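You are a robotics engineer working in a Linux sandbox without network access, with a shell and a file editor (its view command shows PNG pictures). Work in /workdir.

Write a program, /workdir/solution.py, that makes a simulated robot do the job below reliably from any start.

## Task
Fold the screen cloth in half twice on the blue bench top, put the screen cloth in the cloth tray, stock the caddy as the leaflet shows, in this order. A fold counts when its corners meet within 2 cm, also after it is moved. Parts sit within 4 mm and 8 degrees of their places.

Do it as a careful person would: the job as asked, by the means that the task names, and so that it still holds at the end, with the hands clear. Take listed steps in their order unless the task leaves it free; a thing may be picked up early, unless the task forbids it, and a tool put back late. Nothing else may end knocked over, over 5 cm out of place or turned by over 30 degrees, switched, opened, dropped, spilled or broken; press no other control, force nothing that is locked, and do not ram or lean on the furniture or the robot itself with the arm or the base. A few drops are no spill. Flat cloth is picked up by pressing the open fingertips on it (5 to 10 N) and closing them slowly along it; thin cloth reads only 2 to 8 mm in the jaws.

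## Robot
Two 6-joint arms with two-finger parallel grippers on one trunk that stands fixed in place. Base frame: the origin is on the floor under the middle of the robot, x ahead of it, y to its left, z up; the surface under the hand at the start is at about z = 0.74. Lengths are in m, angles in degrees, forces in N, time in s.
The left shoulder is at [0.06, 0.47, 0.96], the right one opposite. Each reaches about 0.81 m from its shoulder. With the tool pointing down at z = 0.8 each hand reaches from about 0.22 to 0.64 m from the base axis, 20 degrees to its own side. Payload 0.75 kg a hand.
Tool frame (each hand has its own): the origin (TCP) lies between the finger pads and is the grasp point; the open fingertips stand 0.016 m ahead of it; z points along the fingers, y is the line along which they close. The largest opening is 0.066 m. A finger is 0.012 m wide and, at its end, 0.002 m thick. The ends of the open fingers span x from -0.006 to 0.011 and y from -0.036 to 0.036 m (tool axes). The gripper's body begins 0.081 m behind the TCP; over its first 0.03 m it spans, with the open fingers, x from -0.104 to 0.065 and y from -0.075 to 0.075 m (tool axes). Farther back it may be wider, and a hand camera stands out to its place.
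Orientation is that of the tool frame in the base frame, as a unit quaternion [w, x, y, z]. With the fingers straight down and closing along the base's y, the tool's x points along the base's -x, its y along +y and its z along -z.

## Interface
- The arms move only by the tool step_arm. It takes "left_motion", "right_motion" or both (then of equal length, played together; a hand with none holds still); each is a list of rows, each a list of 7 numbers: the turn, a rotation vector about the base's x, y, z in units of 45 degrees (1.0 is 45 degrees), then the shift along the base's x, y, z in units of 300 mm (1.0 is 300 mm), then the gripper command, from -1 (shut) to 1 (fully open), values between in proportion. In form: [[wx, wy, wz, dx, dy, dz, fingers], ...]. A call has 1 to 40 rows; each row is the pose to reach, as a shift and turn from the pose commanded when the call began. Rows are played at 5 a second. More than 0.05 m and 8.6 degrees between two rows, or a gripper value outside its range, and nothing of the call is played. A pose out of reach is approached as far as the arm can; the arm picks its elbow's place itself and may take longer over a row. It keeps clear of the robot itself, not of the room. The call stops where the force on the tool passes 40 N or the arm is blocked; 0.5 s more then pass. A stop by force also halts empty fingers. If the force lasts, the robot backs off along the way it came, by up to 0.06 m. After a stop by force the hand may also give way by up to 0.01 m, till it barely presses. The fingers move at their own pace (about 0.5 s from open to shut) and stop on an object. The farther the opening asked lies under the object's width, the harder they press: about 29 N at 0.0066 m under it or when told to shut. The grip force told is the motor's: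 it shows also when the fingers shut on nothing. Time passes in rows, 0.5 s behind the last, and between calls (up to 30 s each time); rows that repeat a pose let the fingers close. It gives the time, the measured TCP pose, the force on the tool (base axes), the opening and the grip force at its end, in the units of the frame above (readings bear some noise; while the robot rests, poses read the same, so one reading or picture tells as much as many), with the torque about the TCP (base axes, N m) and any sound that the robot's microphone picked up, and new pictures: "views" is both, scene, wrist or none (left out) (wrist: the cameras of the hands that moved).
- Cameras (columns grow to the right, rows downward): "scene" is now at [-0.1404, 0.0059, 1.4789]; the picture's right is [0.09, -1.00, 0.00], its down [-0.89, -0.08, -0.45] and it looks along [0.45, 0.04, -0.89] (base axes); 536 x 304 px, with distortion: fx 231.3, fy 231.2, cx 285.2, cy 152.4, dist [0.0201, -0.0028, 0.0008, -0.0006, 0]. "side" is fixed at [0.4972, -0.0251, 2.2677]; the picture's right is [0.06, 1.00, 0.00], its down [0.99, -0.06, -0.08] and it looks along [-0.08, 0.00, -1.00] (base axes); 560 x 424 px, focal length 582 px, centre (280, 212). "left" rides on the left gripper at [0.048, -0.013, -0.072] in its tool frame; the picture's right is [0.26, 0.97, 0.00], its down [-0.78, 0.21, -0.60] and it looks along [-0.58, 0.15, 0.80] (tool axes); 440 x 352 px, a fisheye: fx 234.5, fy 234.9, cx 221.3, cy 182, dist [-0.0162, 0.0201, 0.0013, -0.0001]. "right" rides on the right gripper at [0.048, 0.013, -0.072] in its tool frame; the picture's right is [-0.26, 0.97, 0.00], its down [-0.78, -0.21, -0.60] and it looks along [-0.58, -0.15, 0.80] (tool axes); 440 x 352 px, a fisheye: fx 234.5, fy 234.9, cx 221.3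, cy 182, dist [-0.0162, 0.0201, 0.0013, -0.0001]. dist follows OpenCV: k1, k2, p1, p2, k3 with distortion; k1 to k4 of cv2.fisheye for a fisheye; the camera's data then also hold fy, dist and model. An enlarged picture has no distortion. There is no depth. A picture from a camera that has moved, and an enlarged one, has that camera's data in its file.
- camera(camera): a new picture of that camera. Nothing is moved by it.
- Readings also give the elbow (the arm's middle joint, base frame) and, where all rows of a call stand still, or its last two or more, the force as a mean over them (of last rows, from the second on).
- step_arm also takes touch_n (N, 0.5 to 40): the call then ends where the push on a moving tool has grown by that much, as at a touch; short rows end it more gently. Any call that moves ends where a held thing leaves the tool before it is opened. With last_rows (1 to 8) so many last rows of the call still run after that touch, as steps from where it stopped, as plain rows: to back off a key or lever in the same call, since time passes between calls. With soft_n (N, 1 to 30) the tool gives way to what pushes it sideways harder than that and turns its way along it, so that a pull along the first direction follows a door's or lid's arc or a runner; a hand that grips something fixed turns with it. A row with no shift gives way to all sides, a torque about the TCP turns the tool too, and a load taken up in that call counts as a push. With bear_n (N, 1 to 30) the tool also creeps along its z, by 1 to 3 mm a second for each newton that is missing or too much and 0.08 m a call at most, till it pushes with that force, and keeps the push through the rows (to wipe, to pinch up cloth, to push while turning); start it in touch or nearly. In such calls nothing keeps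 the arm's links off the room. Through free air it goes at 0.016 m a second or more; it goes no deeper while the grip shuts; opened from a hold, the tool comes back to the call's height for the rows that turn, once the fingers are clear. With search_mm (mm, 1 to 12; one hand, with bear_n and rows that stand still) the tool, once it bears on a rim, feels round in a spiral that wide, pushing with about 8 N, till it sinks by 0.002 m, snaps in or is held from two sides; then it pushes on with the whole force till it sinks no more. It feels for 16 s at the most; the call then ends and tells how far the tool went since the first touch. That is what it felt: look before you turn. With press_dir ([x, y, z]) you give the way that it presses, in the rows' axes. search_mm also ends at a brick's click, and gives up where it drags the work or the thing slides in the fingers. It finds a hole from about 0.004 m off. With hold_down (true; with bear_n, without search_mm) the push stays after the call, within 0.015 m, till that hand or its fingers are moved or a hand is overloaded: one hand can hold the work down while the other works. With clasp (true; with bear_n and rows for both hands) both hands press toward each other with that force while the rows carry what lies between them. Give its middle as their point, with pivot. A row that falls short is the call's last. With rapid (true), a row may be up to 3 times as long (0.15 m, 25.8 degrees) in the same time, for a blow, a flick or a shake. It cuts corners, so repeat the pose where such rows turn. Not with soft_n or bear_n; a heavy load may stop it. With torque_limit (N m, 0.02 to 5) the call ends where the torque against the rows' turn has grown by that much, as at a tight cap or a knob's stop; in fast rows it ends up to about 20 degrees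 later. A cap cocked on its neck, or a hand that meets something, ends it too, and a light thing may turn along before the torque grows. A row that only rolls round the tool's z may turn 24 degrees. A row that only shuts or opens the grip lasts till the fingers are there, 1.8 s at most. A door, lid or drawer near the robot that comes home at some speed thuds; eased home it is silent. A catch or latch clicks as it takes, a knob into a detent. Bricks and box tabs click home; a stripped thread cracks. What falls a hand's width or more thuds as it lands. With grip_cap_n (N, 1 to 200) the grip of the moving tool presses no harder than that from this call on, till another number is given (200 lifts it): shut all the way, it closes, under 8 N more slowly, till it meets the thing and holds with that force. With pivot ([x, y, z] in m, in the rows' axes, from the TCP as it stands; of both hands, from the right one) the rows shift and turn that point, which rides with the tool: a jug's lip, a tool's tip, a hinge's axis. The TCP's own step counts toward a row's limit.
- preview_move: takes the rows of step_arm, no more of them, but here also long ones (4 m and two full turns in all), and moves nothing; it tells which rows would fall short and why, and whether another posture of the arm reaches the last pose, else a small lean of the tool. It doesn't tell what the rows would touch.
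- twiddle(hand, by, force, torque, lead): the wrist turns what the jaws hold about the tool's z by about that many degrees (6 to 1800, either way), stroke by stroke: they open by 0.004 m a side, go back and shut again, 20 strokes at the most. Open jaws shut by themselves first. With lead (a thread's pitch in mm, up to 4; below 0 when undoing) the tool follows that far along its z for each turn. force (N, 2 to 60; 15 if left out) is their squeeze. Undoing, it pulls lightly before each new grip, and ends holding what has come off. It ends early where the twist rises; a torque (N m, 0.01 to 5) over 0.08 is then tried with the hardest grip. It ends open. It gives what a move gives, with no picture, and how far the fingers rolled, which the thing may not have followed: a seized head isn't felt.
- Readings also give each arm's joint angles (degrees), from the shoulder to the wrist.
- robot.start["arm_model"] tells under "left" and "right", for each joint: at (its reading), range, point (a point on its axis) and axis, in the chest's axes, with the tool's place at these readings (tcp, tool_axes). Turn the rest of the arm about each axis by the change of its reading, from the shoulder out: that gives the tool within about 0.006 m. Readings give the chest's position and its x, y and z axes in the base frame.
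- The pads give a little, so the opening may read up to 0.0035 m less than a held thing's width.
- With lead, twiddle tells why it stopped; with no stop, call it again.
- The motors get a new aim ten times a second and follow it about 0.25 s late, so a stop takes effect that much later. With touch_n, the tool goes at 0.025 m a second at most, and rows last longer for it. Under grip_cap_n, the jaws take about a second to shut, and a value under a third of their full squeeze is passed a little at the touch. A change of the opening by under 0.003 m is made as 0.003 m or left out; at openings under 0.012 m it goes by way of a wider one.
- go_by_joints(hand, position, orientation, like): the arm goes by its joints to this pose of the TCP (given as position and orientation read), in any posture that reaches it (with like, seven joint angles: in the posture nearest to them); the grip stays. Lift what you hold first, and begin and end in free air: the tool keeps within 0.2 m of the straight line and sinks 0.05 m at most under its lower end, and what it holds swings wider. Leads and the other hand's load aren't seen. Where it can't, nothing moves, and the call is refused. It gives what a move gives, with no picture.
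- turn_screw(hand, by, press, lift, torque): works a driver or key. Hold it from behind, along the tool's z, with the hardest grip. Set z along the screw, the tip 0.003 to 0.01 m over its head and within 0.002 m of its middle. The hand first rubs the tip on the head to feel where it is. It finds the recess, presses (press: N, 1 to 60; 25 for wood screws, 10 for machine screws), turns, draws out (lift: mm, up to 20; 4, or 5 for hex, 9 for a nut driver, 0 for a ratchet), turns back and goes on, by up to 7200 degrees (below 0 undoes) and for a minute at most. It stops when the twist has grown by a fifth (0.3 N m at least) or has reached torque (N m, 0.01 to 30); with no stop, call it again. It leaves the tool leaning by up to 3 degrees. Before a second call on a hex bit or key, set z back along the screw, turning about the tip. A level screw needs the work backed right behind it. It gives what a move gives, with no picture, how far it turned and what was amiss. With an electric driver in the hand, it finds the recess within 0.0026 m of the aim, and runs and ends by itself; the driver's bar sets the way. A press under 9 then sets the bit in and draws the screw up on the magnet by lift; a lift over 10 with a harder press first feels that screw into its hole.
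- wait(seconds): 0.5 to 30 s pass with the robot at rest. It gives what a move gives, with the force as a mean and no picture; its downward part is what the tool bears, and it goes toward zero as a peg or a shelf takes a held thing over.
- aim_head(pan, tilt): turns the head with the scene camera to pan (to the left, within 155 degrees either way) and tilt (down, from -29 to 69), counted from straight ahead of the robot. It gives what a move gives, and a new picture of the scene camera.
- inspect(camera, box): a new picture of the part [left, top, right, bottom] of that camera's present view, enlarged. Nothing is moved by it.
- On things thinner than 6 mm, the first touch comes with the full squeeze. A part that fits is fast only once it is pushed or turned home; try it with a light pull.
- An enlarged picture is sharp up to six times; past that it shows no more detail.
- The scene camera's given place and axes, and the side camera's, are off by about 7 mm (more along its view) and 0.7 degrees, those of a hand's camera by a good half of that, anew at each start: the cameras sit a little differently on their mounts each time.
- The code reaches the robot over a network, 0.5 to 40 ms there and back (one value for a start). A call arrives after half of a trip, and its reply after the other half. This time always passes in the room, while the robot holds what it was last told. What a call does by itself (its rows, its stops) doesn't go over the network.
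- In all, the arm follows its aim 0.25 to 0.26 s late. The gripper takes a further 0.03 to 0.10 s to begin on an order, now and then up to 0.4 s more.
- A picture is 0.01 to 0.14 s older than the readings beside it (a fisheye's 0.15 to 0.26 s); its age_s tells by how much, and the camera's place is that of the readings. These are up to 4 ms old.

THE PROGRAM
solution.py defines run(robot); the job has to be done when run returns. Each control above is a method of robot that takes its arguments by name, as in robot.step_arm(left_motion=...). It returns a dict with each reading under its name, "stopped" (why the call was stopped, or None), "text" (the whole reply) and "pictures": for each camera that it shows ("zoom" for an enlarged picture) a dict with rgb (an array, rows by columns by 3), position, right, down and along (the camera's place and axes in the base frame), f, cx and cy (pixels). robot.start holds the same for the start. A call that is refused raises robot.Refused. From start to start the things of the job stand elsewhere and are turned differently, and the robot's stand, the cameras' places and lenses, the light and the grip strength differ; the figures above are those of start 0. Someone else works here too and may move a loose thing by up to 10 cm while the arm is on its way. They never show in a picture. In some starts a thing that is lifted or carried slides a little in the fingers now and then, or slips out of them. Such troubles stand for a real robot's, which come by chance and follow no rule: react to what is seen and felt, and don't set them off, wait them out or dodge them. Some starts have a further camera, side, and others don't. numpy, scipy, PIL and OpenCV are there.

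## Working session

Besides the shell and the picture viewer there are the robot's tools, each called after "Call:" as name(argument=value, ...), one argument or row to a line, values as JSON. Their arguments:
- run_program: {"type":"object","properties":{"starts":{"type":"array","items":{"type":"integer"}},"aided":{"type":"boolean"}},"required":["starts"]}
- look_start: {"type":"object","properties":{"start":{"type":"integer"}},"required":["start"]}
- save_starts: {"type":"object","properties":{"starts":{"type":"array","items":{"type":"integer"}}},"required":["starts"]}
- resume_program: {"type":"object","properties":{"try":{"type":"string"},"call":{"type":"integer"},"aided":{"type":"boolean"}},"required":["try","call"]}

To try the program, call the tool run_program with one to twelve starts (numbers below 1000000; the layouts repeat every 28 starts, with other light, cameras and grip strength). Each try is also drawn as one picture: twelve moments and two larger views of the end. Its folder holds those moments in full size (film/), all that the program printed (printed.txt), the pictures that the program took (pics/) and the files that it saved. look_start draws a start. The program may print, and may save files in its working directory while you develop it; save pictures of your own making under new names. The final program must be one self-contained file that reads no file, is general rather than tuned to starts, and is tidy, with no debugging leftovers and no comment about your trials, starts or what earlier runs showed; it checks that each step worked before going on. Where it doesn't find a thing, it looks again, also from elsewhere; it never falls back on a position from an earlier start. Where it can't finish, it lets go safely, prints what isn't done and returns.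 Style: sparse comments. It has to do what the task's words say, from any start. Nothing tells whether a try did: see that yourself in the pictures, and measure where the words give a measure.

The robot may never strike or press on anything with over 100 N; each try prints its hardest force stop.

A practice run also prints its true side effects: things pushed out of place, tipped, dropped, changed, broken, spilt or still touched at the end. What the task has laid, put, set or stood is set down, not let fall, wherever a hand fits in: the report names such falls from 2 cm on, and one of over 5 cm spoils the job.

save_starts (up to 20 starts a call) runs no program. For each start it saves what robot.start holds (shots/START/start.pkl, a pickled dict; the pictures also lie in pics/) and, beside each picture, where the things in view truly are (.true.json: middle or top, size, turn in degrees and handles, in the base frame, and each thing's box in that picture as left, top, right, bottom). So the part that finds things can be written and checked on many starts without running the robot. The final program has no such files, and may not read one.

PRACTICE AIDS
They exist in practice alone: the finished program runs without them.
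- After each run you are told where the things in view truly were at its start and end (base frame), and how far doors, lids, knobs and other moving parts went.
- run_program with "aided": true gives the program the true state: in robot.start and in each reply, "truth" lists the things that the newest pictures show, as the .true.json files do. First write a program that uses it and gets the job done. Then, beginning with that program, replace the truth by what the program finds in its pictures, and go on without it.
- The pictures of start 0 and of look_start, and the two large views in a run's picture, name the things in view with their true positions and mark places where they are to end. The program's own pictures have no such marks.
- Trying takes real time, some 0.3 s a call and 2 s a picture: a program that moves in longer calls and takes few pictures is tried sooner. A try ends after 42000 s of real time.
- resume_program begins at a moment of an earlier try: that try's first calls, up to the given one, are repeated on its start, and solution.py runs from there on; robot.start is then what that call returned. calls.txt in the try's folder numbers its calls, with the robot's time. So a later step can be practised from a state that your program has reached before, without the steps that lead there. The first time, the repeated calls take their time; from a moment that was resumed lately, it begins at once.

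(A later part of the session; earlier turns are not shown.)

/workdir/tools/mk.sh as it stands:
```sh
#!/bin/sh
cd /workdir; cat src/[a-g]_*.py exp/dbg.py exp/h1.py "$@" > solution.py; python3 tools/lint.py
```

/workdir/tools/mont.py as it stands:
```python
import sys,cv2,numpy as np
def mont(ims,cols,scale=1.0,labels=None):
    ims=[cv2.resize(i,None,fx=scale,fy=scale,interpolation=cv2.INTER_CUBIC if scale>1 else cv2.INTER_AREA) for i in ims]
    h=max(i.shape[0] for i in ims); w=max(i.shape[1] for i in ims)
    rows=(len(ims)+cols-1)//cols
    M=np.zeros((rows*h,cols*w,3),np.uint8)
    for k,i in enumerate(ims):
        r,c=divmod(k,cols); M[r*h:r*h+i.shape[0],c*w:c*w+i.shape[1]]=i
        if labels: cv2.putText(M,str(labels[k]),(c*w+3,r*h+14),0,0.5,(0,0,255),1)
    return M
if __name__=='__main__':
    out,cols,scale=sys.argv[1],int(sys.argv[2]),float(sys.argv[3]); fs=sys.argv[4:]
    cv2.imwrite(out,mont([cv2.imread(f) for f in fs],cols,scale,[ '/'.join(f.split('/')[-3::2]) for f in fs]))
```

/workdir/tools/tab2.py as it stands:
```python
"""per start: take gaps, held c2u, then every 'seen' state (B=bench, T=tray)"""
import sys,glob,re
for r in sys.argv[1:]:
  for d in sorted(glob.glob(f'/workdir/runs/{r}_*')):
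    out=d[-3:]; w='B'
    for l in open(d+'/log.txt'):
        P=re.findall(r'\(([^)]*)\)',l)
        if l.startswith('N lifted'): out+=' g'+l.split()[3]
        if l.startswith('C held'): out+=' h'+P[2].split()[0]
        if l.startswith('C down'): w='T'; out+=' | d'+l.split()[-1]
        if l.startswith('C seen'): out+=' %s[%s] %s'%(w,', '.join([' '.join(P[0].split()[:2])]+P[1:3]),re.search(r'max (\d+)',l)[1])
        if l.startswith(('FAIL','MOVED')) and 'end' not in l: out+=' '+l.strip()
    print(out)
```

View /workdir/v/a.png

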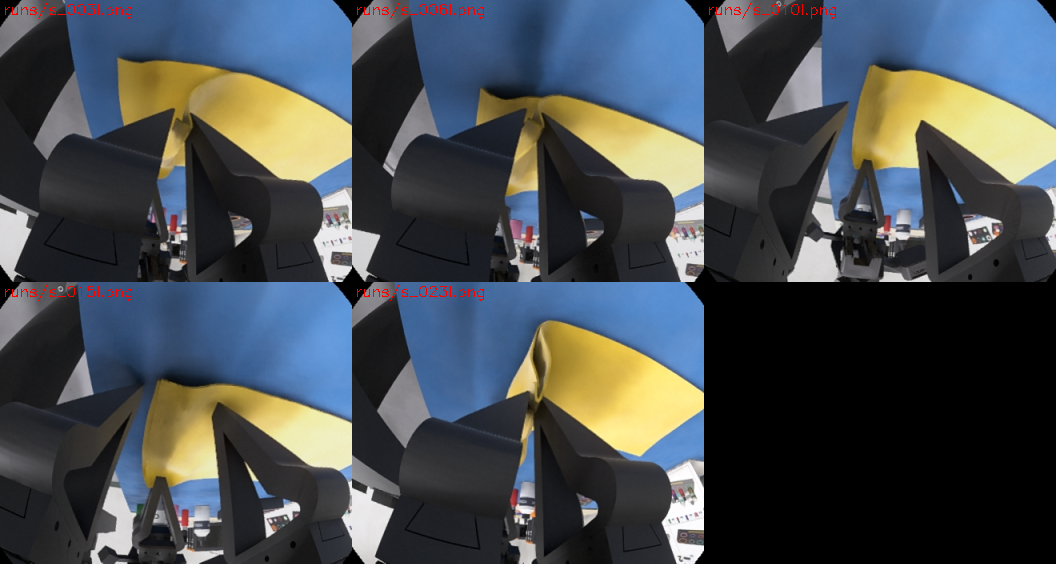

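```bash
cd /workdir
grep -h "MOVED" runs/*/log.txt | awk '{print $4,$5}' | sort | uniq -c; grep -l "trouble" runs/*/log.txt | tr '\n' ' '; grep -h "P trouble" runs/*/log.txt | cut -c1-140 | tail -20
```

```text
      7 cleaning caddy
      1 inspection torch
      3 screen cloth
      1 solvent bottle
runs/050_start70/log.txt runs/051_start76/log.txt runs/070_start91/log.txt runs/070_start92/log.txt runs/074_start121/log.txt runs/074_start124/log.txt runs/074_start125/log.txt runs/074_start126/log.txt runs/074_start139/log.txt runs/081_start154/log.txt runs/081_start158/log.txt runs/150_start352/log.txt runs/150_start354/log.txt runs/150_start359/log.txt runs/207_start434/log.txt runs/208_start438/log.txt runs/208_start443/log.txt P trouble #320 the solvent bottle does not go into its hole true [-188.6  -47.2] z161 t17
P trouble #388 the solvent bottle does not go into its hole true [-186.6  -49.2] z152 t15
P trouble #213 the sticker tub does not go into its hole true [-0.5  0.4] z7 t0
P trouble #36 the air blower or its neighbours do not stay in place true [-162.9  254. ] z-29 t0
P trouble #44 the air blower or its neighbours do not stay in place true [-162.9  254. ] z-29 t0
P trouble #52 the air blower or its neighbours do not stay in place true [-162.9  254. ] z-29 t0
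P trouble #60 the air blower or its neighbours do not stay in place true [-162.9  254. ] z-29 t0
P trouble #118 the screen spray is not between the fingers true [-289.8 -254. ] z-29 t0
P trouble #128 the screen spray is not between the fingers true [-289.8 -254. ] z-29 t0
P trouble #138 the screen spray is not between the fingers true [-289.8 -254. ] z-29 t0
P trouble #148 the screen spray is not between the fingers true [-289.8 -254. ] z-29 t0
P trouble #244 an arm was held up on its way true [-170.3 -123.7] z-29 t0
P trouble #200 an arm was held up on its way true [-155.4 -155.3] z89 t3
P trouble #214 the things round the solvent bottle do not stay in place true [-197.4 -173.3] z-29 t0
P trouble #150 an arm was held up on its way true [-247.8  162.5] z-29 t0
P trouble #211 an arm was held up on its way true [-162.4 -165.3] z89 t0
P trouble #307 the inspection torch does not go into its hole true [-1.8  0.5] z9 t0
P trouble #36 the things round the air blower do not stay in place true [-162.9  254. ] z-29 t0
P trouble #203 an arm was held up on its way true [-275.4 -274.3] z-29 t0
P trouble #281 the inspection torch does not go into its hole true [-1.8  0.5] z9 t0
```

```bash
cd /workdir && for f in runs/208_start438 runs/208_start443 runs/150_start359 runs/150_start354; do echo == $f; grep -B7 -A2 "P trouble" $f/log.txt | cut -c1-190; done
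```

```text
== runs/208_start438
N --- #196 solvent bottle [62.2 45. ] 5.5 4.8
P stand #198 [1.4 0.6 0. ] 0.27 0.54 
N others #198 0.55/2 0.74/11 0.88/3 0.46/34 0.38/50 0.76/4 0.43/7
P down #200 [-2.7 -1.6  1.2] 0.55 
N gap #202 35.5 21.6
MOVED call 203 solvent bottle [0.33, -0.461, 0.794] [0.338, -0.451, 0.793]
STOP call 203 stopped in row 4 (right hand): the held thing left the tool; the commanded pose is now the measured one
P trouble #203 an arm was held up on its way true [-275.4 -274.3] z-29 t0
N parts #209 caddy 0.16 [ 3. -0.] 0.83/1 0.74/3 0.86/1 0.79/1 0.72/1 0.71/3 0.78/1
N --- #209 solvent bottle [-35.7  30. ] 9.1 1.7
== runs/208_start443
N rings #275 [  0.   22.9   0.    0.   58.3 100.   97.9  93.8]
N rings #277 [ 10.4  16.7  10.4  12.5  52.1  43.8  95.8 100. ]
P slid #277 [ 2.8  0.9 -1.4] true [-2.8 -0.5] z7 t0
P held #279 [-0.1  0.3  0.5] [-4.1 -2.6] 54 52 54 55 55 28 37 37 12 true [1.2 0.5] z95 t5
N rings #279 [  0.   22.9   0.    0.   60.4 100.  100.  100. ]
N rings #281 [ 8.3 14.6 10.4 10.4 58.3 45.8 97.9 97.9]
P slid #281 [ 2.9  0.2 -1.8] true [-1.8  0.5] z9 t0
P trouble #281 the inspection torch does not go into its hole true [-1.8  0.5] z9 t0
P held #283 [ 0.1 -0.2 -0.5] [-4.1 -3.2] 56 55 57 55 48 29 31 32 21 true [-176.8    2.5] z97 t5
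N parts #294 caddy 0.08 [ 1. -1.] 0.67/1 0.83/2 0.74/2
== runs/150_start359
P over #301 [ 1.3  0.6 11.4] true [-0.8 -0.5] z10 t1
N rings #303 [ 18.8  20.8  12.5  12.5  45.8  47.9  97.9 100. ]
P slid #303 [ 2.6  1.1 -1.8] 0.46 true [-1.8 -1.5] z5 t0
P held #305 [-0.   0.  -0.4] [-4.1 -3.9] 55 55 54 57 56 28 45 42 22 true [0.2 0.5] z96 t6
N rings #305 [  0.   25.    0.    0.   56.2 100.  100.  100. ]
N rings #307 [16.7 16.7 16.7 12.5 56.2 54.2 97.9 97.9]
P slid #307 [ 2.6  1.  -1.6] 0.46 true [-1.8  0.5] z9 t0
P trouble #307 the inspection torch does not go into its hole true [-1.8  0.5] z9 t0
P held #309 [-0.1 -0.1 -0.1] [-2.9 -4.9] 58 54 52 53 54 27 33 31 24 true [-177.8    2.5] z97 t6
N parts #320 caddy 0.09 [ 2. -0.] 0.68/2 0.84/3 0.72/1
== runs/150_start354
P left #204 [-1.2  0.5  3.1] 0.61 0.59 true [-0.1  0.3] z-24 t0
N --- #204 solvent bottle [62. 45.] 5.5 4.8
P stand #206 [2.  3.4 0. ] 0.34 0.66 
N others #206 0.67/4 0.70/15 0.86/10 0.37/67 0.43/24 0.75/8 0.56/10
P down #208 [-2.7 -1.4  3.4] 0.71 
N gap #210 35.7 19.5
SHORT call 211 , approached as far as the arm can: row 12 (row 12: the arm can't take that pose from this posture; short by 0.016 m and 5.0 degrees)
P trouble #211 an arm was held up on its way true [-162.4 -165.3] z89 t0
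P held #213 [ 1.1 -1.1  1. ] [0.2 1.5] 65 65 67 63 46 66 26 24 26 true [-190.4 -173.3] z88 t1
N parts #223 caddy 0.16 [4. 1.] 0.81/3 0.73/3 0.86/3 0.77/1 0.68/2 0.64/3 0.76/3
```

```bash
cd /workdir && tools/mk.sh
```

```text
(no output)
```

Call:
run_program(
  starts=[473,474,475,476,477,478,479,480,481,482,483,484],
  aided=true,
)

```text
start 473: the program ran to its end; ended at 104 s after 60 calls; force stops 0; side effects: none; picture: runs/241_start473/film.png
truly, at the start (base frame, m): screen cloth middle [0.437, 0.023, 0.741], its own corners [[0.287, 0.172, 0.741], [0.287, -0.126, 0.741], [0.586, -0.121, 0.742], [0.584, 0.168, 0.741]], 99% lying open; blue bench top top [0.535, 0.025, 0.74], turned -90.0 degrees; cloth tray inside top [0.385, 0.36, 0.744], turned -90.0 degrees; cleaning caddy middle [0.483, -0.249, 0.754], turned 74.0 degrees; solvent bottle middle [0.263, -0.158, 0.793], turned -45.0 degrees; screen spray middle [0.26, -0.321, 0.794], turned 25.0 degrees; finger cot tube middle [0.355, -0.44, 0.775], turned -103.0 degrees; air blower middle [0.24, -0.394, 0.794], turned 101.0 degrees; swab tube middle [0.279, -0.258, 0.783], turned -22.0 degrees; lens brush middle [0.348, -0.358, 0.78], turned 124.0 degrees; inspection torch middle [0.37, -0.501, 0.782], turned 43.0 degrees; sticker tub middle [0.337, -0.151, 0.769], turned 112.0 degrees; leaflet middle [0.746, -0.27, 0.873], turned -92.0 degrees
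truly, at the end (base frame, m): screen cloth middle [0.436, 0.015, 0.741], its own corners [[0.29, 0.168, 0.741], [0.289, -0.129, 0.741], [0.577, -0.137, 0.742], [0.581, 0.157, 0.741]], 99% lying open; blue bench top top [0.535, 0.025, 0.74], turned -90.0 degrees; cloth tray inside top [0.385, 0.36, 0.744], turned -90.0 degrees; cleaning caddy middle [0.479, -0.264, 0.754], turned 74.0 degrees; solvent bottle middle [0.263, -0.158, 0.793], turned -45.0 degrees; screen spray middle [0.26, -0.321, 0.794], turned 25.0 degrees; finger cot tube middle [0.355, -0.44, 0.775], turned -103.0 degrees; air blower middle [0.24, -0.394, 0.794], turned 101.0 degrees; swab tube middle [0.279, -0.258, 0.783], turned -22.0 degrees; lens brush middle [0.348, -0.358, 0.78], turned 124.0 degrees; inspection torch middle [0.37, -0.501, 0.782], turned 43.0 degrees; sticker tub middle [0.337, -0.151, 0.769], turned 112.0 degrees; cloth tray middle [0.385, 0.36, 0.752], turned -90.0 degrees; red lead middle [0.342, -0.915, 0.742]; red power plug middle [0.49, -0.88, 0.745], turned -90.0 degrees
Stopped: the cloth is caught under the caddy. Not done: folding the cloth, putting it in the tray, stocking the screen spray, stocking the solvent bottle, stocking the air blower, stocking the finger cot tube, stocking the sticker tub, stocking the inspection torch, stocking the lens brush, stocking the swab tube.

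start 474: the program ran to its end; ended at 543 s after 381 calls; force stops 0; side effects: none; picture: runs/241_start474/film.png
truly, at the start (base frame, m): screen cloth middle [0.482, 0.06, 0.741], its own corners [[0.323, 0.198, 0.741], [0.343, -0.098, 0.741], [0.64, -0.073, 0.742], [0.619, 0.214, 0.741]], 100% lying open; blue bench top top [0.635, 0.025, 0.74], turned -90.0 degrees; cloth tray inside top [0.485, 0.36, 0.744], turned -90.0 degrees; cleaning caddy middle [0.604, -0.38, 0.754], turned 75.0 degrees; solvent bottle middle [0.412, -0.305, 0.793], turned 83.0 degrees; screen spray middle [0.473, -0.381, 0.794], turned 127.0 degrees; finger cot tube middle [0.458, -0.194, 0.775], turned 31.0 degrees; air blower middle [0.422, -0.475, 0.794], turned -167.0 degrees; swab tube middle [0.301, -0.421, 0.783], turned -62.0 degrees; lens brush middle [0.645, -0.109, 0.78], turned 153.0 degrees; inspection torch middle [0.476, -0.254, 0.782], turned -149.0 degrees; sticker tub middle [0.372, -0.154, 0.769], turned 71.0 degrees
truly, at the end (base frame, m): screen cloth middle [0.478, 0.359, 0.748], its own corners [[0.538, 0.288, 0.746], [0.553, 0.289, 0.745], [0.553, 0.298, 0.748], [0.533, 0.293, 0.745]], 27% lying open; blue bench top top [0.635, 0.025, 0.74], turned -90.0 degrees; cloth tray inside top [0.485, 0.36, 0.744], turned -90.0 degrees; cleaning caddy middle [0.605, -0.38, 0.754], turned 74.0 degrees; solvent bottle middle [0.551, -0.457, 0.798], turned 98.0 degrees; screen spray middle [0.567, -0.4, 0.799], turned 123.0 degrees; finger cot tube middle [0.582, -0.348, 0.78], turned 10.0 degrees; air blower middle [0.597, -0.288, 0.799], turned -155.0 degrees; swab tube middle [0.614, -0.474, 0.788], turned -73.0 degrees; lens brush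 middle [0.63, -0.417, 0.785], turned -173.0 degrees; inspection torch middle [0.644, -0.364, 0.787], turned -166.0 degrees; sticker tub middle [0.661, -0.305, 0.774], turned 22.0 degrees; cloth tray middle [0.485, 0.36, 0.752], turned -90.0 degrees; red lead middle [0.442, -0.915, 0.742]

start 475: the program ran to its end; ended at 493 s after 322 calls; force stops 0; side effects: none; picture: runs/241_start475/film.png
truly, at the start (base frame, m): screen cloth middle [0.394, 0.067, 0.741], its own corners [[0.22, 0.186, 0.741], [0.274, -0.107, 0.741], [0.567, -0.047, 0.742], [0.512, 0.236, 0.741]], 100% lying open; blue bench top top [0.535, 0.025, 0.74], turned -90.0 degrees; cloth tray inside top [0.385, 0.36, 0.744], turned -90.0 degrees; cleaning caddy middle [0.486, -0.272, 0.754], turned -84.0 degrees; solvent bottle middle [0.353, -0.367, 0.793], turned -72.0 degrees; screen spray middle [0.224, -0.494, 0.794], turned -83.0 degrees; finger cot tube middle [0.303, -0.444, 0.775], turned 75.0 degrees; air blower middle [0.4, -0.517, 0.794], turned 96.0 degrees; swab tube middle [0.355, -0.255, 0.783], turned -151.0 degrees; lens brush middle [0.351, -0.315, 0.78], turned 90.0 degrees; inspection torch middle [0.328, -0.171, 0.782], turned 86.0 degrees; sticker tub middle [0.22, -0.246, 0.769], turned -54.0 degrees; cloth tray middle [0.385, 0.36, 0.752], turned -90.0 degrees
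truly, at the end (base frame, m): screen cloth middle [0.382, 0.382, 0.749], its own corners [[0.457, 0.323, 0.747], [0.454, 0.31, 0.756], [0.453, 0.311, 0.757], [0.446, 0.323, 0.745]], 26% lying open; blue bench top top [0.535, 0.025, 0.74], turned -90.0 degrees; cloth tray inside top [0.385, 0.36, 0.744], turned -90.0 degrees; cleaning caddy middle [0.486, -0.272, 0.754], turned -84.0 degrees; solvent bottle middle [0.509, -0.181, 0.798], turned -76.0 degrees; screen spray middle [0.515, -0.239, 0.799], turned -47.0 degrees; finger cot tube middle [0.52, -0.293, 0.78], turned 130.0 degrees; air blower middle [0.526, -0.354, 0.799], turned 119.0 degrees; swab tube middle [0.444, -0.187, 0.788], turned -151.0 degrees; lens brush middle [0.449, -0.247, 0.785], turned 112.0 degrees; inspection torch middle [0.456, -0.301, 0.787], turned 62.0 degrees; sticker tub middle [0.462, -0.362, 0.774], turned -41.0 degrees; cloth tray middle [0.385, 0.36, 0.752], turned -90.0 degrees; red lead middle [0.342, -0.915, 0.742]; red power plug middle [0.49, -0.88, 0.745], turned -90.0 degrees

start 476: the program ran to its end; ended at 526 s after 348 calls; force stops 0; side effects: none; picture: runs/241_start476/film.png
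truly, at the start (base frame, m): screen cloth middle [0.464, 0.05, 0.741], its own corners [[0.311, 0.196, 0.741], [0.317, -0.102, 0.741], [0.616, -0.091, 0.742], [0.608, 0.198, 0.741]], 100% lying open; blue bench top top [0.585, 0.025, 0.74], turned -90.0 degrees; cloth tray inside top [0.435, 0.36, 0.744], turned -90.0 degrees; cleaning caddy middle [0.556, -0.33, 0.754], turned -74.0 degrees; solvent bottle middle [0.334, -0.441, 0.793], turned -14.0 degrees; screen spray middle [0.368, -0.203, 0.794], turned -9.0 degrees; finger cot tube middle [0.37, -0.274, 0.775], turned 73.0 degrees; air blower middle [0.42, -0.138, 0.794], turned -169.0 degrees; swab tube middle [0.404, -0.399, 0.783], turned 125.0 degrees; lens brush middle [0.353, -0.151, 0.78], turned 36.0 degrees; inspection torch middle [0.257, -0.43, 0.782], turned -157.0 degrees; sticker tub middle [0.292, -0.259, 0.769], turned 70.0 degrees; cloth tray middle [0.435, 0.36, 0.752], turned -90.0 degrees; leaflet middle [0.813, -0.264, 0.873], turned -88.0 degrees
truly, at the end (base frame, m): screen cloth middle [0.432, 0.361, 0.75], its own corners [[0.499, 0.293, 0.745], [0.494, 0.303, 0.748], [0.506, 0.313, 0.782], [0.491, 0.293, 0.745]], 25% lying open; blue bench top top [0.585, 0.025, 0.74], turned -90.0 degrees; cloth tray inside top [0.435, 0.36, 0.744], turned -90.0 degrees; cleaning caddy middle [0.556, -0.33, 0.754], turned -74.0 degrees; solvent bottle middle [0.561, -0.237, 0.798], turned 55.0 degrees; screen spray middle [0.577, -0.294, 0.799], turned -54.0 degrees; finger cot tube middle [0.593, -0.345, 0.78], turned 4.0 degrees; air blower middle [0.609, -0.403, 0.799], turned 156.0 degrees; swab tube middle [0.499, -0.255, 0.788], turned 140.0 degrees; lens brush middle [0.516, -0.313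, 0.785], turned -62.0 degrees; inspection torch middle [0.53, -0.363, 0.787], turned -156.0 degrees; sticker tub middle [0.547, -0.422, 0.774], turned 34.0 degrees; cloth tray middle [0.435, 0.36, 0.752], turned -90.0 degrees; red lead middle [0.392, -0.915, 0.742]

start 477: the program ran to its end; ended at 482 s after 325 calls; force stops 0; side effects: none; picture: runs/241_start477/film.png
truly, at the start (base frame, m): screen cloth middle [0.454, 0.068, 0.741], its own corners [[0.282, 0.191, 0.741], [0.33, -0.103, 0.741], [0.624, -0.05, 0.742], [0.576, 0.234, 0.741]], 100% lying open; blue bench top top [0.585, 0.025, 0.74], turned -90.0 degrees; cloth tray inside top [0.435, 0.36, 0.744], turned -90.0 degrees; cleaning caddy middle [0.59, -0.249, 0.754], turned -90.0 degrees; solvent bottle middle [0.393, -0.485, 0.793], turned -72.0 degrees; screen spray middle [0.276, -0.143, 0.794], turned -8.0 degrees; finger cot tube middle [0.443, -0.18, 0.775], turned 6.0 degrees; air blower middle [0.414, -0.249, 0.794], turned -133.0 degrees; swab tube middle [0.472, -0.348, 0.783], turned 159.0 degrees; lens brush middle [0.32, -0.318, 0.78], turned 58.0 degrees; inspection torch middle [0.305, -0.407, 0.782], turned 4.0 degrees; sticker tub middle [0.323, -0.252, 0.769], turned -159.0 degrees; leaflet middle [0.777, -0.223, 0.873], turned -90.0 degrees
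truly, at the end (base frame, m): screen cloth middle [0.435, 0.363, 0.748], its own corners [[0.505, 0.29, 0.746], [0.507, 0.295, 0.756], [0.502, 0.304, 0.751], [0.499, 0.294, 0.745]], 27% lying open; blue bench top top [0.585, 0.025, 0.74], turned -90.0 degrees; cloth tray inside top [0.435, 0.36, 0.744], turned -90.0 degrees; cleaning caddy middle [0.59, -0.249, 0.754], turned -90.0 degrees; solvent bottle middle [0.621, -0.162, 0.798], turned -41.0 degrees; screen spray middle [0.62, -0.219, 0.799], turned -40.0 degrees; finger cot tube middle [0.621, -0.273, 0.78], turned 38.0 degrees; air blower middle [0.623, -0.335, 0.799], turned -152.0 degrees; swab tube middle [0.556, -0.162, 0.788], turned 174.0 degrees; lens brush middle [0.556, -0.22, 0.785], turned 94.0 degrees; inspection torch middle [0.557, -0.274, 0.787], turned 10.0 degrees; sticker tub middle [0.557, -0.335, 0.774], turned 177.0 degrees; cloth tray middle [0.435, 0.36, 0.752], turned -90.0 degrees; red lead middle [0.392, -0.915, 0.742]

start 478: the program ran to its end; ended at 453 s after 305 calls; force stops 0; side effects: none; picture: runs/241_start478/film.png
truly, at the start (base frame, m): screen cloth middle [0.481, -0.008, 0.741], its own corners [[0.313, 0.12, 0.741], [0.352, -0.175, 0.741], [0.647, -0.131, 0.742], [0.608, 0.155, 0.741]], 100% lying open; blue bench top top [0.585, -0.025, 0.74], turned -90.0 degrees; cloth tray inside top [0.435, 0.31, 0.744], turned -90.0 degrees; cleaning caddy middle [0.577, -0.279, 0.754], turned -90.0 degrees; solvent bottle middle [0.414, -0.362, 0.793], turned -158.0 degrees; screen spray middle [0.302, -0.279, 0.794], turned 130.0 degrees; finger cot tube middle [0.563, -0.492, 0.775], turned -1.0 degrees; air blower middle [0.291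, -0.413, 0.794], turned 99.0 degrees; swab tube middle [0.467, -0.485, 0.783], turned -121.0 degrees; lens brush middle [0.429, -0.276, 0.78], turned -69.0 degrees; inspection torch middle [0.362, -0.579, 0.782], turned 43.0 degrees; sticker tub middle [0.374, -0.206, 0.769], turned -63.0 degrees; cloth tray middle [0.435, 0.31, 0.752], turned -90.0 degrees
truly, at the end (base frame, m): screen cloth middle [0.432, 0.328, 0.748], its own corners [[0.498, 0.252, 0.747], [0.494, 0.25, 0.748], [0.496, 0.258, 0.759], [0.495, 0.257, 0.745]], 26% lying open; blue bench top top [0.585, -0.025, 0.74], turned -90.0 degrees; cloth tray inside top [0.435, 0.31, 0.744], turned -90.0 degrees; cleaning caddy middle [0.577, -0.279, 0.754], turned -90.0 degrees; solvent bottle middle [0.607, -0.191, 0.798], turned -168.0 degrees; screen spray middle [0.607, -0.25, 0.799], turned 114.0 degrees; finger cot tube middle [0.608, -0.302, 0.78], turned 59.0 degrees; air blower middle [0.61, -0.364, 0.799], turned 96.0 degrees; swab tube middle [0.543, -0.191, 0.788], turned -90.0 degrees; lens brush middle [0.543, -0.25, 0.785], turned -23.0 degrees; inspection torch middle [0.544, -0.304, 0.787], turned 81.0 degrees; sticker tub middle [0.544, -0.365, 0.774], turned -90.0 degrees; cloth tray middle [0.435, 0.31, 0.752], turned -90.0 degrees

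start 479: the program ran to its end; ended at 457 s after 310 calls; force stops 0; side effects: none; picture: runs/241_start479/film.png
truly, at the start (base frame, m): screen cloth middle [0.457, 0.018, 0.741], its own corners [[0.303, 0.163, 0.741], [0.311, -0.135, 0.741], [0.61, -0.122, 0.742], [0.6, 0.167, 0.741]], 100% lying open; blue bench top top [0.585, -0.025, 0.74], turned -90.0 degrees; cloth tray inside top [0.435, 0.31, 0.744], turned -90.0 degrees; cleaning caddy middle [0.546, -0.325, 0.754], turned -91.0 degrees; solvent bottle middle [0.39, -0.497, 0.793], turned -140.0 degrees; screen spray middle [0.364, -0.224, 0.794], turned -172.0 degrees; finger cot tube middle [0.261, -0.328, 0.775], turned -76.0 degrees; air blower middle [0.297, -0.207, 0.794], turned 120.0 degrees; swab tube middle [0.429, -0.283, 0.783], turned -7.0 degrees; lens brush middle [0.446, -0.42, 0.78], turned -14.0 degrees; inspection torch middle [0.323, -0.293, 0.782], turned -31.0 degrees; sticker tub middle [0.348, -0.408, 0.769], turned 25.0 degrees; cloth tray middle [0.435, 0.31, 0.752], turned -90.0 degrees
truly, at the end (base frame, m): screen cloth middle [0.428, 0.328, 0.748], its own corners [[0.496, 0.254, 0.747], [0.49, 0.25, 0.757], [0.49, 0.26, 0.76], [0.493, 0.258, 0.745]], 26% lying open; blue bench top top [0.585, -0.025, 0.74], turned -90.0 degrees; cloth tray inside top [0.435, 0.31, 0.744], turned -90.0 degrees; cleaning caddy middle [0.546, -0.325, 0.754], turned -91.0 degrees; solvent bottle middle [0.578, -0.238, 0.798], turned -71.0 degrees; screen spray middle [0.579, -0.296, 0.799], turned 167.0 degrees; finger cot tube middle [0.577, -0.351, 0.78], turned -58.0 degrees; air blower middle [0.576, -0.412, 0.799], turned 79.0 degrees; swab tube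 middle [0.514, -0.236, 0.788], turned -7.0 degrees; lens brush middle [0.512, -0.296, 0.785], turned 50.0 degrees; inspection torch middle [0.513, -0.35, 0.787], turned -50.0 degrees; sticker tub middle [0.511, -0.411, 0.774], turned 21.0 degrees; cloth tray middle [0.435, 0.31, 0.752], turned -90.0 degrees

start 480: the program ran to its end; ended at 580 s after 383 calls; force stops 0; side effects: none; picture: runs/241_start480/film.png
truly, at the start (base frame, m): screen cloth middle [0.408, 0.162, 0.741], its own corners [[0.249, 0.301, 0.741], [0.268, 0.004, 0.741], [0.566, 0.028, 0.742], [0.545, 0.316, 0.741]], 100% lying open; blue bench top top [0.535, 0.125, 0.74], turned -90.0 degrees; cloth tray inside top [0.385, 0.46, 0.744], turned -90.0 degrees; cleaning caddy middle [0.465, -0.237, 0.754], turned -92.0 degrees; solvent bottle middle [0.212, -0.112, 0.793], turned -21.0 degrees; screen spray middle [0.48, -0.032, 0.794], turned -90.0 degrees; finger cot tube middle [0.293, -0.414, 0.775], turned 147.0 degrees; air blower middle [0.338, -0.203, 0.794], turned -84.0 degrees; swab tube middle [0.289, -0.329, 0.783], turned 60.0 degrees; lens brush middle [0.314, -0.14, 0.78], turned -93.0 degrees; inspection torch middle [0.256, -0.038, 0.782], turned 156.0 degrees; sticker tub middle [0.225, -0.371, 0.769], turned -43.0 degrees; cloth tray middle [0.385, 0.46, 0.752], turned -90.0 degrees; leaflet middle [0.702, -0.089, 0.873], turned -78.0 degrees
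truly, at the end (base frame, m): screen cloth middle [0.375, 0.485, 0.748], its own corners [[0.446, 0.413, 0.747], [0.439, 0.406, 0.752], [0.441, 0.416, 0.761], [0.44, 0.417, 0.745]], 26% lying open; blue bench top top [0.535, 0.125, 0.74], turned -90.0 degrees; cloth tray inside top [0.385, 0.46, 0.744], turned -90.0 degrees; cleaning caddy middle [0.465, -0.237, 0.754], turned -92.0 degrees; solvent bottle middle [0.498, -0.151, 0.798], turned 89.0 degrees; screen spray middle [0.497, -0.209, 0.799], turned -106.0 degrees; finger cot tube middle [0.496, -0.264, 0.78], turned -161.0 degrees; air blower middle [0.493, -0.323, 0.799], turned -128.0 degrees; swab tube middle [0.434, -0.148, 0.788], turned 69.0 degrees; lens brush middle [0.432, -0.207, 0.785], turned -81.0 degrees; inspection torch middle [0.431, -0.261, 0.787], turned 120.0 degrees; sticker tub middle [0.429, -0.321, 0.774], turned -21.0 degrees; cloth tray middle [0.385, 0.46, 0.752], turned -90.0 degrees; red lead middle [0.342, -0.815, 0.742]; red power plug middle [0.49, -0.78, 0.745], turned -90.0 degrees; red usb plug middle [0.488, -0.85, 0.744], turned -90.0 degrees

start 481: the program ran to its end; ended at 491 s after 326 calls; force stops 0; side effects: none; picture: runs/241_start481/film.png
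truly, at the start (base frame, m): screen cloth middle [0.521, -0.015, 0.741], its own corners [[0.369, 0.131, 0.741], [0.374, -0.166, 0.741], [0.672, -0.156, 0.742], [0.665, 0.132, 0.741]], 100% lying open; blue bench top top [0.635, -0.025, 0.74], turned -90.0 degrees; cloth tray inside top [0.485, 0.31, 0.744], turned -90.0 degrees; cleaning caddy middle [0.605, -0.385, 0.754], turned -91.0 degrees; solvent bottle middle [0.486, -0.205, 0.793], turned -89.0 degrees; screen spray middle [0.385, -0.201, 0.794], turned -32.0 degrees; finger cot tube middle [0.404, -0.441, 0.775], turned -43.0 degrees; air blower middle [0.486, -0.332, 0.794], turned 82.0 degrees; swab tube middle [0.344, -0.476, 0.783], turned 170.0 degrees; lens brush middle [0.526, -0.542, 0.78], turned -161.0 degrees; inspection torch middle [0.494, -0.4, 0.782], turned 153.0 degrees; sticker tub middle [0.381, -0.376, 0.769], turned -63.0 degrees; cloth tray middle [0.485, 0.31, 0.752], turned -90.0 degrees
truly, at the end (base frame, m): screen cloth middle [0.483, 0.322, 0.748], its own corners [[0.549, 0.247, 0.747], [0.542, 0.239, 0.755], [0.54, 0.242, 0.759], [0.545, 0.251, 0.745]], 26% lying open; blue bench top top [0.635, -0.025, 0.74], turned -90.0 degrees; cloth tray inside top [0.485, 0.31, 0.744], turned -90.0 degrees; cleaning caddy middle [0.605, -0.385, 0.754], turned -91.0 degrees; solvent bottle middle [0.635, -0.298, 0.798], turned -125.0 degrees; screen spray middle [0.635, -0.356, 0.799], turned -60.0 degrees; finger cot tube middle [0.635, -0.411, 0.78], turned 8.0 degrees; air blower middle [0.634, -0.472, 0.799], turned 14.0 degrees; swab tube middle [0.572, -0.297, 0.788], turned -172.0 degrees; lens brush middle [0.57, -0.355, 0.785], turned -79.0 degrees; inspection torch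 middle [0.571, -0.409, 0.787], turned 151.0 degrees; sticker tub middle [0.571, -0.471, 0.774], turned -79.0 degrees; cloth tray middle [0.485, 0.31, 0.752], turned -90.0 degrees

start 482: the program ran to its end; ended at 492 s after 330 calls; force stops 0; side effects: none; picture: runs/241_start482/film.png
truly, at the start (base frame, m): screen cloth middle [0.444, 0.119, 0.741], its own corners [[0.29, 0.264, 0.741], [0.299, -0.034, 0.741], [0.597, -0.02, 0.742], [0.587, 0.268, 0.741]], 100% lying open; blue bench top top [0.585, 0.075, 0.74], turned -90.0 degrees; cloth tray inside top [0.435, 0.41, 0.744], turned -90.0 degrees; cleaning caddy middle [0.524, -0.254, 0.754], turned -99.0 degrees; solvent bottle middle [0.371, -0.22, 0.793], turned -8.0 degrees; screen spray middle [0.424, -0.088, 0.794], turned -69.0 degrees; finger cot tube middle [0.331, -0.1, 0.775], turned 79.0 degrees; air blower middle [0.31, -0.399, 0.794], turned 13.0 degrees; swab tube middle [0.398, -0.156, 0.783], turned -130.0 degrees; lens brush middle [0.26, -0.294, 0.78], turned 160.0 degrees; inspection torch middle [0.283, -0.069, 0.782], turned -93.0 degrees; sticker tub middle [0.288, -0.167, 0.769], turned 164.0 degrees
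truly, at the end (base frame, m): screen cloth middle [0.428, 0.431, 0.749], its own corners [[0.496, 0.356, 0.746], [0.489, 0.353, 0.758], [0.49, 0.363, 0.76], [0.487, 0.36, 0.745]], 26% lying open; blue bench top top [0.585, 0.075, 0.74], turned -90.0 degrees; cloth tray inside top [0.435, 0.41, 0.744], turned -90.0 degrees; cleaning caddy middle [0.524, -0.254, 0.754], turned -99.0 degrees; solvent bottle middle [0.567, -0.172, 0.798], turned 13.0 degrees; screen spray middle [0.557, -0.231, 0.799], turned -94.0 degrees; finger cot tube middle [0.55, -0.284, 0.78], turned 148.0 degrees; air blower middle [0.541, -0.343, 0.799], turned 11.0 degrees; swab tube middle [0.504, -0.161, 0.788], turned -138.0 degrees; lens brush middle [0.495, -0.221, 0.785], turned 179.0 degrees; inspection torch middle [0.487, -0.274, 0.787], turned -129.0 degrees; sticker tub middle [0.476, -0.334, 0.774], turned 130.0 degrees; cloth tray middle [0.435, 0.41, 0.752], turned -90.0 degrees; red lead middle [0.392, -0.865, 0.742]; red power plug middle [0.54, -0.83, 0.745], turned -90.0 degrees

start 483: the program ran to its end; ended at 483 s after 329 calls; force stops 0; side effects: none; picture: runs/241_start483/film.png
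truly, at the start (base frame, m): screen cloth middle [0.418, 0.014, 0.741], its own corners [[0.25, 0.142, 0.741], [0.289, -0.153, 0.741], [0.584, -0.109, 0.742], [0.545, 0.177, 0.741]], 100% lying open; blue bench top top [0.535, -0.025, 0.74], turned -90.0 degrees; cloth tray inside top [0.385, 0.31, 0.744], turned -90.0 degrees; cleaning caddy middle [0.491, -0.402, 0.754], turned -100.0 degrees; solvent bottle middle [0.251, -0.336, 0.793], turned -157.0 degrees; screen spray middle [0.341, -0.402, 0.794], turned 72.0 degrees; finger cot tube middle [0.331, -0.223, 0.775], turned -139.0 degrees; air blower middle [0.351, -0.326, 0.794], turned -103.0 degrees; swab tube middle [0.206, -0.4, 0.783], turned 161.0 degrees; lens brush middle [0.498, -0.223, 0.78], turned -71.0 degrees; inspection torch middle [0.243, -0.488, 0.782], turned -122.0 degrees; sticker tub middle [0.27, -0.187, 0.769], turned 3.0 degrees; cloth tray middle [0.385, 0.31, 0.752], turned -90.0 degrees; leaflet middle [0.755, -0.314, 0.873], turned -88.0 degrees
truly, at the end (base frame, m): screen cloth middle [0.378, 0.33, 0.748], its own corners [[0.439, 0.255, 0.747], [0.437, 0.245, 0.751], [0.443, 0.255, 0.756], [0.429, 0.258, 0.745]], 26% lying open; blue bench top top [0.535, -0.025, 0.74], turned -90.0 degrees; cloth tray inside top [0.385, 0.31, 0.744], turned -90.0 degrees; cleaning caddy middle [0.491, -0.402, 0.754], turned -100.0 degrees; solvent bottle middle [0.535, -0.32, 0.798], turned -145.0 degrees; screen spray middle [0.525, -0.378, 0.799], turned 69.0 degrees; finger cot tube middle [0.517, -0.433, 0.78], turned -141.0 degrees; air blower middle [0.508, -0.491, 0.799], turned -132.0 degrees; swab tube middle [0.473, -0.31, 0.788], turned 177.0 degrees; lens brush middle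 [0.462, -0.369, 0.785], turned -37.0 degrees; inspection torch middle [0.452, -0.42, 0.787], turned -109.0 degrees; sticker tub middle [0.443, -0.481, 0.774], turned -56.0 degrees; cloth tray middle [0.385, 0.31, 0.752], turned -90.0 degrees

start 484: the program ran to its end; ended at 516 s after 347 calls; force stops 0; side effects: none; picture: runs/241_start484/film.png
truly, at the start (base frame, m): screen cloth middle [0.482, 0.098, 0.741], its own corners [[0.336, 0.251, 0.741], [0.329, -0.047, 0.741], [0.627, -0.049, 0.742], [0.632, 0.239, 0.741]], 99% lying open; blue bench top top [0.585, 0.075, 0.74], turned -90.0 degrees; cloth tray inside top [0.435, 0.41, 0.744], turned -90.0 degrees; cleaning caddy middle [0.576, -0.251, 0.754], turned -91.0 degrees; solvent bottle middle [0.423, -0.086, 0.793], turned 175.0 degrees; screen spray middle [0.421, -0.44, 0.794], turned -120.0 degrees; finger cot tube middle [0.366, -0.113, 0.775], turned -18.0 degrees; air blower middle [0.34, -0.398, 0.794], turned -88.0 degrees; swab tube middle [0.439, -0.245, 0.783], turned -105.0 degrees; lens brush middle [0.369, -0.183, 0.78], turned 39.0 degrees; inspection torch middle [0.273, -0.37, 0.782], turned 85.0 degrees; sticker tub middle [0.3, -0.183, 0.769], turned -180.0 degrees; leaflet middle [0.784, -0.128, 0.873], turned -96.0 degrees
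truly, at the end (base frame, m): screen cloth middle [0.435, 0.419, 0.749], its own corners [[0.513, 0.353, 0.745], [0.508, 0.35, 0.758], [0.507, 0.361, 0.753], [0.5, 0.353, 0.745]], 26% lying open; blue bench top top [0.585, 0.075, 0.74], turned -90.0 degrees; cloth tray inside top [0.435, 0.41, 0.744], turned -90.0 degrees; cleaning caddy middle [0.576, -0.251, 0.754], turned -91.0 degrees; solvent bottle middle [0.608, -0.162, 0.798], turned 142.0 degrees; screen spray middle [0.606, -0.223, 0.799], turned -100.0 degrees; finger cot tube middle [0.606, -0.276, 0.78], turned -9.0 degrees; air blower middle [0.606, -0.337, 0.799], turned -88.0 degrees; swab tube middle [0.543, -0.164, 0.788], turned -104.0 degrees; lens brush middle [0.541, -0.223, 0.785], turned 62.0 degrees; inspection torch middle [0.543, -0.275, 0.787], turned 81.0 degrees; sticker tub middle [0.54, -0.336, 0.774], turned 145.0 degrees; cloth tray middle [0.435, 0.41, 0.752], turned -90.0 degrees; red lead middle [0.392, -0.865, 0.742]; red power plug middle [0.54, -0.83, 0.745], turned -90.0 degrees
```

```bash
cd /workdir; python3 tools/tab2.py 241; grep -E "^R |trouble|STOP|SHORT" runs/241_*/log.txt | cut -c15-150
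```

```text
473 FAILED #56 the cloth is caught under the caddy
474 g1.7 g2.5 h-29 B[5 6, 1 5 3, -13 1 8] 20 B[7 5, 9 11 3, -1 14 9] 17 | d10.6 T[6 4, 4 16 2, -12 21 7] 25 T[5 5, 4 20 0, -5 20 3] 21
475 g6.1 h-32 B[1 10, 12 6 11, 7 4 12] 17 | d3.6 T[-0 11, 13 8 11, 12 7 12] 19 MOVED call 176 solvent bottle [0.352, -0.366, 0.793] [0.356, -0.373, 0.793]
476 g2.8 h-36 B[-4 13, 9 4 3, 1 3 10] 15 | d10.1 T[-1 10, 8 3 3, -9 6 10] 19 T[0 8, -10 3 3, -20 15 37] 45
477 g2.1 g2.6 h-32 B[2 9, -5 11 11, -14 4 6] 17 | d9.8 T[4 6, -1 8 11, -10 3 6] 15
478 g3.0 h-32 B[3 6, 6 3 3, -0 1 15] 15 | d4.2 T[5 3, 7 -1 3, -1 1 14] 14
479 g4.7 h-30 B[3 6, 9 1 12, 4 -5 15] 17 | d3.5 T[4 3, 8 -3 12, -2 -3 15] 16
480 g11.0 g11.0 g10.4 g3.1 h-31 B[5 7, 11 0 7, 4 -6 16] 20 | d3.6 T[4 6, 11 -1 7, 1 1 16] 16
481 g7.5 h-32 B[2 7, 8 -0 10, 2 -3 15] 16 | d4.9 T[4 4, 12 -3 10, 9 -5 14] 17
482 g4.0 h-29 B[4 12, 7 6 14, 2 -2 14] 20 | d3.6 T[4 9, 7 2 13, -3 3 15] 17
483 g3.6 h-31 B[2 12, 13 9 5, 3 8 11] 17 | d3.4 T[3 10, 13 8 6, 3 14 11] 18
484 g5.7 g3.1 h-34 B[-3 17, 2 10 12, -7 3 7] 17 | d9.9 T[-0 13, 3 8 13, -8 7 8] 16
473/log.txt:R cloth max 419 xy 419 off (51 -345 -3) | parts true [-181.2  -37.8] z-29 t0 true [-161.9  182.2] z-29 t0 true [-233.1 -221.
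474/log.txt:R cloth max 21 xy 21 off (-7 -1 4) | parts ok ok ok ok ok ok ok ok
475/log.txt:STOP call 176 stopped in row 4 (right hand): the held thing left the tool; the commanded pose is now the measured one
475/log.txt:P trouble #176 an arm was held up on its way true [-151.6 -192. ] z-29 t0
475/log.txt:R cloth max 19 xy 15 off (-3 22 5) | parts ok ok ok ok ok ok ok ok
476/log.txt:R cloth max 45 xy 25 off (-3 1 6) | parts ok ok ok ok ok ok ok ok
477/log.txt:STOP call 95 stopped in row 4 (left hand): the held thing left the tool; the commanded pose is now the measured one
477/log.txt:R cloth max 15 xy 14 off (0 3 4) | parts ok ok ok ok ok ok ok ok
478/log.txt:STOP call 46 stopped in row 3 (right hand): the held thing left the tool; the commanded pose is now the measured one
478/log.txt:R cloth max 14 xy 8 off (-3 18 4) | parts ok ok ok ok ok ok ok ok
479/log.txt:R cloth max 16 xy 10 off (-7 18 4) | parts ok ok ok ok ok ok ok ok
480/log.txt:R cloth max 16 xy 11 off (-10 25 4) | parts ok ok ok ok ok ok ok ok
481/log.txt:R cloth max 17 xy 12 off (-2 12 4) | parts ok ok ok ok ok ok ok ok
482/log.txt:STOP call 66 stopped in row 4 (right hand): the held thing left the tool; the commanded pose is now the measured one
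482/log.txt:R cloth max 17 xy 10 off (-7 21 5) | parts ok ok ok ok ok ok ok ok
483/log.txt:R cloth max 18 xy 15 off (-7 20 4) | parts ok ok ok ok ok ok ok ok
484/log.txt:R cloth max 16 xy 13 off (0 9 5) | parts ok ok ok ok ok ok ok ok
```

```bash
cd /workdir
for s in 476 474; do echo == $s; grep -E "^C |crease|N land" runs/241_start$s/log.txt | sed -n '/C f2/,$p' | cut -c1-150; done; ls runs/241_start476/s_1[3-8]*l.png | tr '\n' ' '
```

```text
== 476
C f2 #103 (-4 13 2) (9 3 3) (-10 0 19) max 25 top 44 c3 (147 66 0) 
C tap #109 (-4 13 2) (9 4 3) (1 3 10) max 15 top 21 c3 (147 66 0) 
C first #113 (-4 13 2) (9 4 3) (1 3 10) max 15 top 21 c3 (147 66 0) [154.4  78.6] [-6.  -6.5]
C tap #119 (-4 13 2) (9 4 3) (1 3 10) max 15 top 21 c3 (147 66 0) 
C seen #123 (-4 13 2) (9 4 3) (1 3 10) max 15 top 21 c3 (147 66 0) [154.9  78.9] [-6.5 -7.3] 9.0 2.3
N crease #132 1.6
N land #137 [-9.4 -5.6] -11.2 1.9 -5.2
C land #137 (-4 13 2) (9 4 3) (1 3 10) max 15 top 21 c3 (66 61 0) 
C hold #139 (-3 13 2) (10 6 3) (-0 5 10) max 14 top 21 c3 (69 61 0) [-43.6   5.1] 12.3
C down #142 (-1 9 1) (8 3 3) (-9 5 10) max 18 top 37 c3 (74 64 4) 10.1
C first #153 (-1 10 1) (9 4 3) (-9 6 10) max 19 top 28 c3 (70 63 4) [78.8 75. ] [-17.  -4.]
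C tap #160 (-1 10 1) (8 3 3) (-9 6 10) max 19 top 28 c3 (70 63 4) 
C seen #164 (-1 10 1) (8 3 3) (-9 6 10) max 19 top 28 c3 (70 63 4) [78.8 75.5] [-16.5  -4.3] 5.4 12.7
C pinched #172 (0 8 1) (-30 7 7) (-42 14 45) max 63 top 54 c3 (80 58 4) 2.8
C slid #174 (0 8 1) (-30 7 7) (-42 14 45) max 63 top 54 c3 (80 58 4) [2.9 1.8]
C slid #177 (0 8 1) (-25 7 7) (-36 14 45) max 59 top 54 c3 (80 58 4) [2.9 2.6]
C slid #180 (0 8 1) (-25 6 4) (-36 13 42) max 57 top 51 c3 (80 58 4) [2.9 1.8]
C drawn #187 (0 9 1) (-10 3 3) (-19 16 37) max 45 top 46 c3 (81 57 4) [81.8 69.8] [2.5 0.5]
C tap #194 (0 8 0) (-10 3 3) (-20 15 37) max 45 top 46 c3 (81 57 4) 
C seen #198 (0 8 0) (-10 3 3) (-20 15 37) max 45 top 46 c3 (81 57 4) [82.3 68.8] [2.5 1.3] 5.4 8.9
== 474
C f2 #107 (5 6 2) (1 5 3) (-14 0 8) max 21 top 28 c3 (150 55 0) 
C tap #119 (5 6 2) (1 5 3) (-14 0 8) max 21 top 28 c3 (150 55 0) 
C first #123 (5 6 2) (1 5 3) (-14 0 8) max 21 top 28 c3 (150 55 0) [153.3  62.3] [-16.  -7.]
C tap #128 (5 6 2) (1 5 3) (-13 1 8) max 20 top 28 c3 (150 55 0) 
C seen #132 (5 6 2) (1 5 3) (-13 1 8) max 20 top 28 c3 (150 55 0) [153.3  62.1] [-15.5  -6. ] 0.0 15.5
C pinched #140 (6 6 2) (-23 3 8) (-36 -7 43) max 60 top 44 c3 (150 54 0) 2.9
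C slid #142 (6 6 2) (-23 3 8) (-36 -7 43) max 60 top 44 c3 (150 54 0) [0.4 1.1]
C slid #145 (7 4 2) (-17 5 4) (-29 -3 40) max 53 top 41 c3 (150 54 0) [0.4 0.9]
C slid #148 (7 4 2) (-17 5 3) (-29 -4 38) max 52 top 39 c3 (150 54 0) [0.4 1.2]
C drawn #155 (7 5 1) (7 11 2) (-0 10 23) max 25 top 26 c3 (150 54 0) [154.8  65.1] [-5.  -9.8]
C tap #160 (7 5 1) (9 11 3) (-1 14 9) max 17 top 25 c3 (150 54 0) 
C seen #164 (7 5 1) (9 11 3) (-1 14 9) max 17 top 25 c3 (150 54 0) [156.3  66.6] [-3.5 -1.3] 0.0 5.1
N crease #173 -0.7
N land #178 [-9.6 -5.6] -10.5 3.0 -5.0
C land #178 (7 5 1) (9 11 3) (-1 14 9) max 17 top 25 c3 (67 61 0) 
C hold #180 (7 5 1) (8 14 3) (-1 17 7) max 18 top 23 c3 (67 63 0) [-39.3   4.5] 12.0
C down #184 (6 4 2) (4 16 2) (-12 21 9) max 26 top 42 c3 (88 45 4) 10.6
C first #195 (6 4 2) (4 16 2) (-12 22 9) max 27 top 22 c3 (87 45 4) [90.8 67. ] [-15.   -1.3]
C tap #202 (6 4 2) (4 16 2) (-12 21 7) max 25 top 22 c3 (87 45 4) 
C seen #206 (6 4 2) (4 16 2) (-12 21 7) max 25 top 22 c3 (87 45 4) [91.5 67.5] [-15.   -1.3] 0.0 15.5
C pinched #213 (4 5 2) (-15 11 9) (-24 15 26) max 38 top 43 c3 (78 49 4) 2.9
C slid #215 (4 5 2) (-15 11 9) (-24 15 26) max 38 top 43 c3 (78 49 4) [-3.3 -9.6]
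C slid #218 (4 5 2) (-12 6 6) (-22 10 23) max 34 top 40 c3 (78 49 4) [ -3.3 -10. ]
C slid #221 (4 5 2) (-13 6 3) (-23 10 19) max 32 top 37 c3 (78 49 4) [ -3.3 -10.5]
C drawn #228 (4 6 1) (2 19 0) (-7 18 11) max 22 top 25 c3 (81 48 4) [84.8 70.5] [-9.5 -3.5]
C tap #234 (5 5 1) (4 20 0) (-5 20 3) max 21 top 22 c3 (81 48 4) 
C seen #238 (5 5 1) (4 20 0) (-5 20 3) max 21 top 22 c3 (81 48 4) [84.5 71.5] [-5.5 -1.5] 0.0 6.5
runs/241_start476/s_132l.png runs/241_start476/s_137l.png runs/241_start476/s_152l.png runs/241_start476/s_153l.png runs/241_start476/s_163l.png runs/241_start476/s_164l.png runs/241_start476/s_170l.png runs/241_start476/s_174l.png runs/241_start476/s_177l.png runs/241_start476/s_180l.png runs/241_start476/s_186l.png runs/241_start476/s_187l.png 
```

```bash
cd /workdir && python3 tools/mont.py v/a.png 4 0.7 runs/241_start476/s_{163,170,174,180,186,197}l.png runs/241_start474/s_{142,154}l.png
```

```text
(no output)
```

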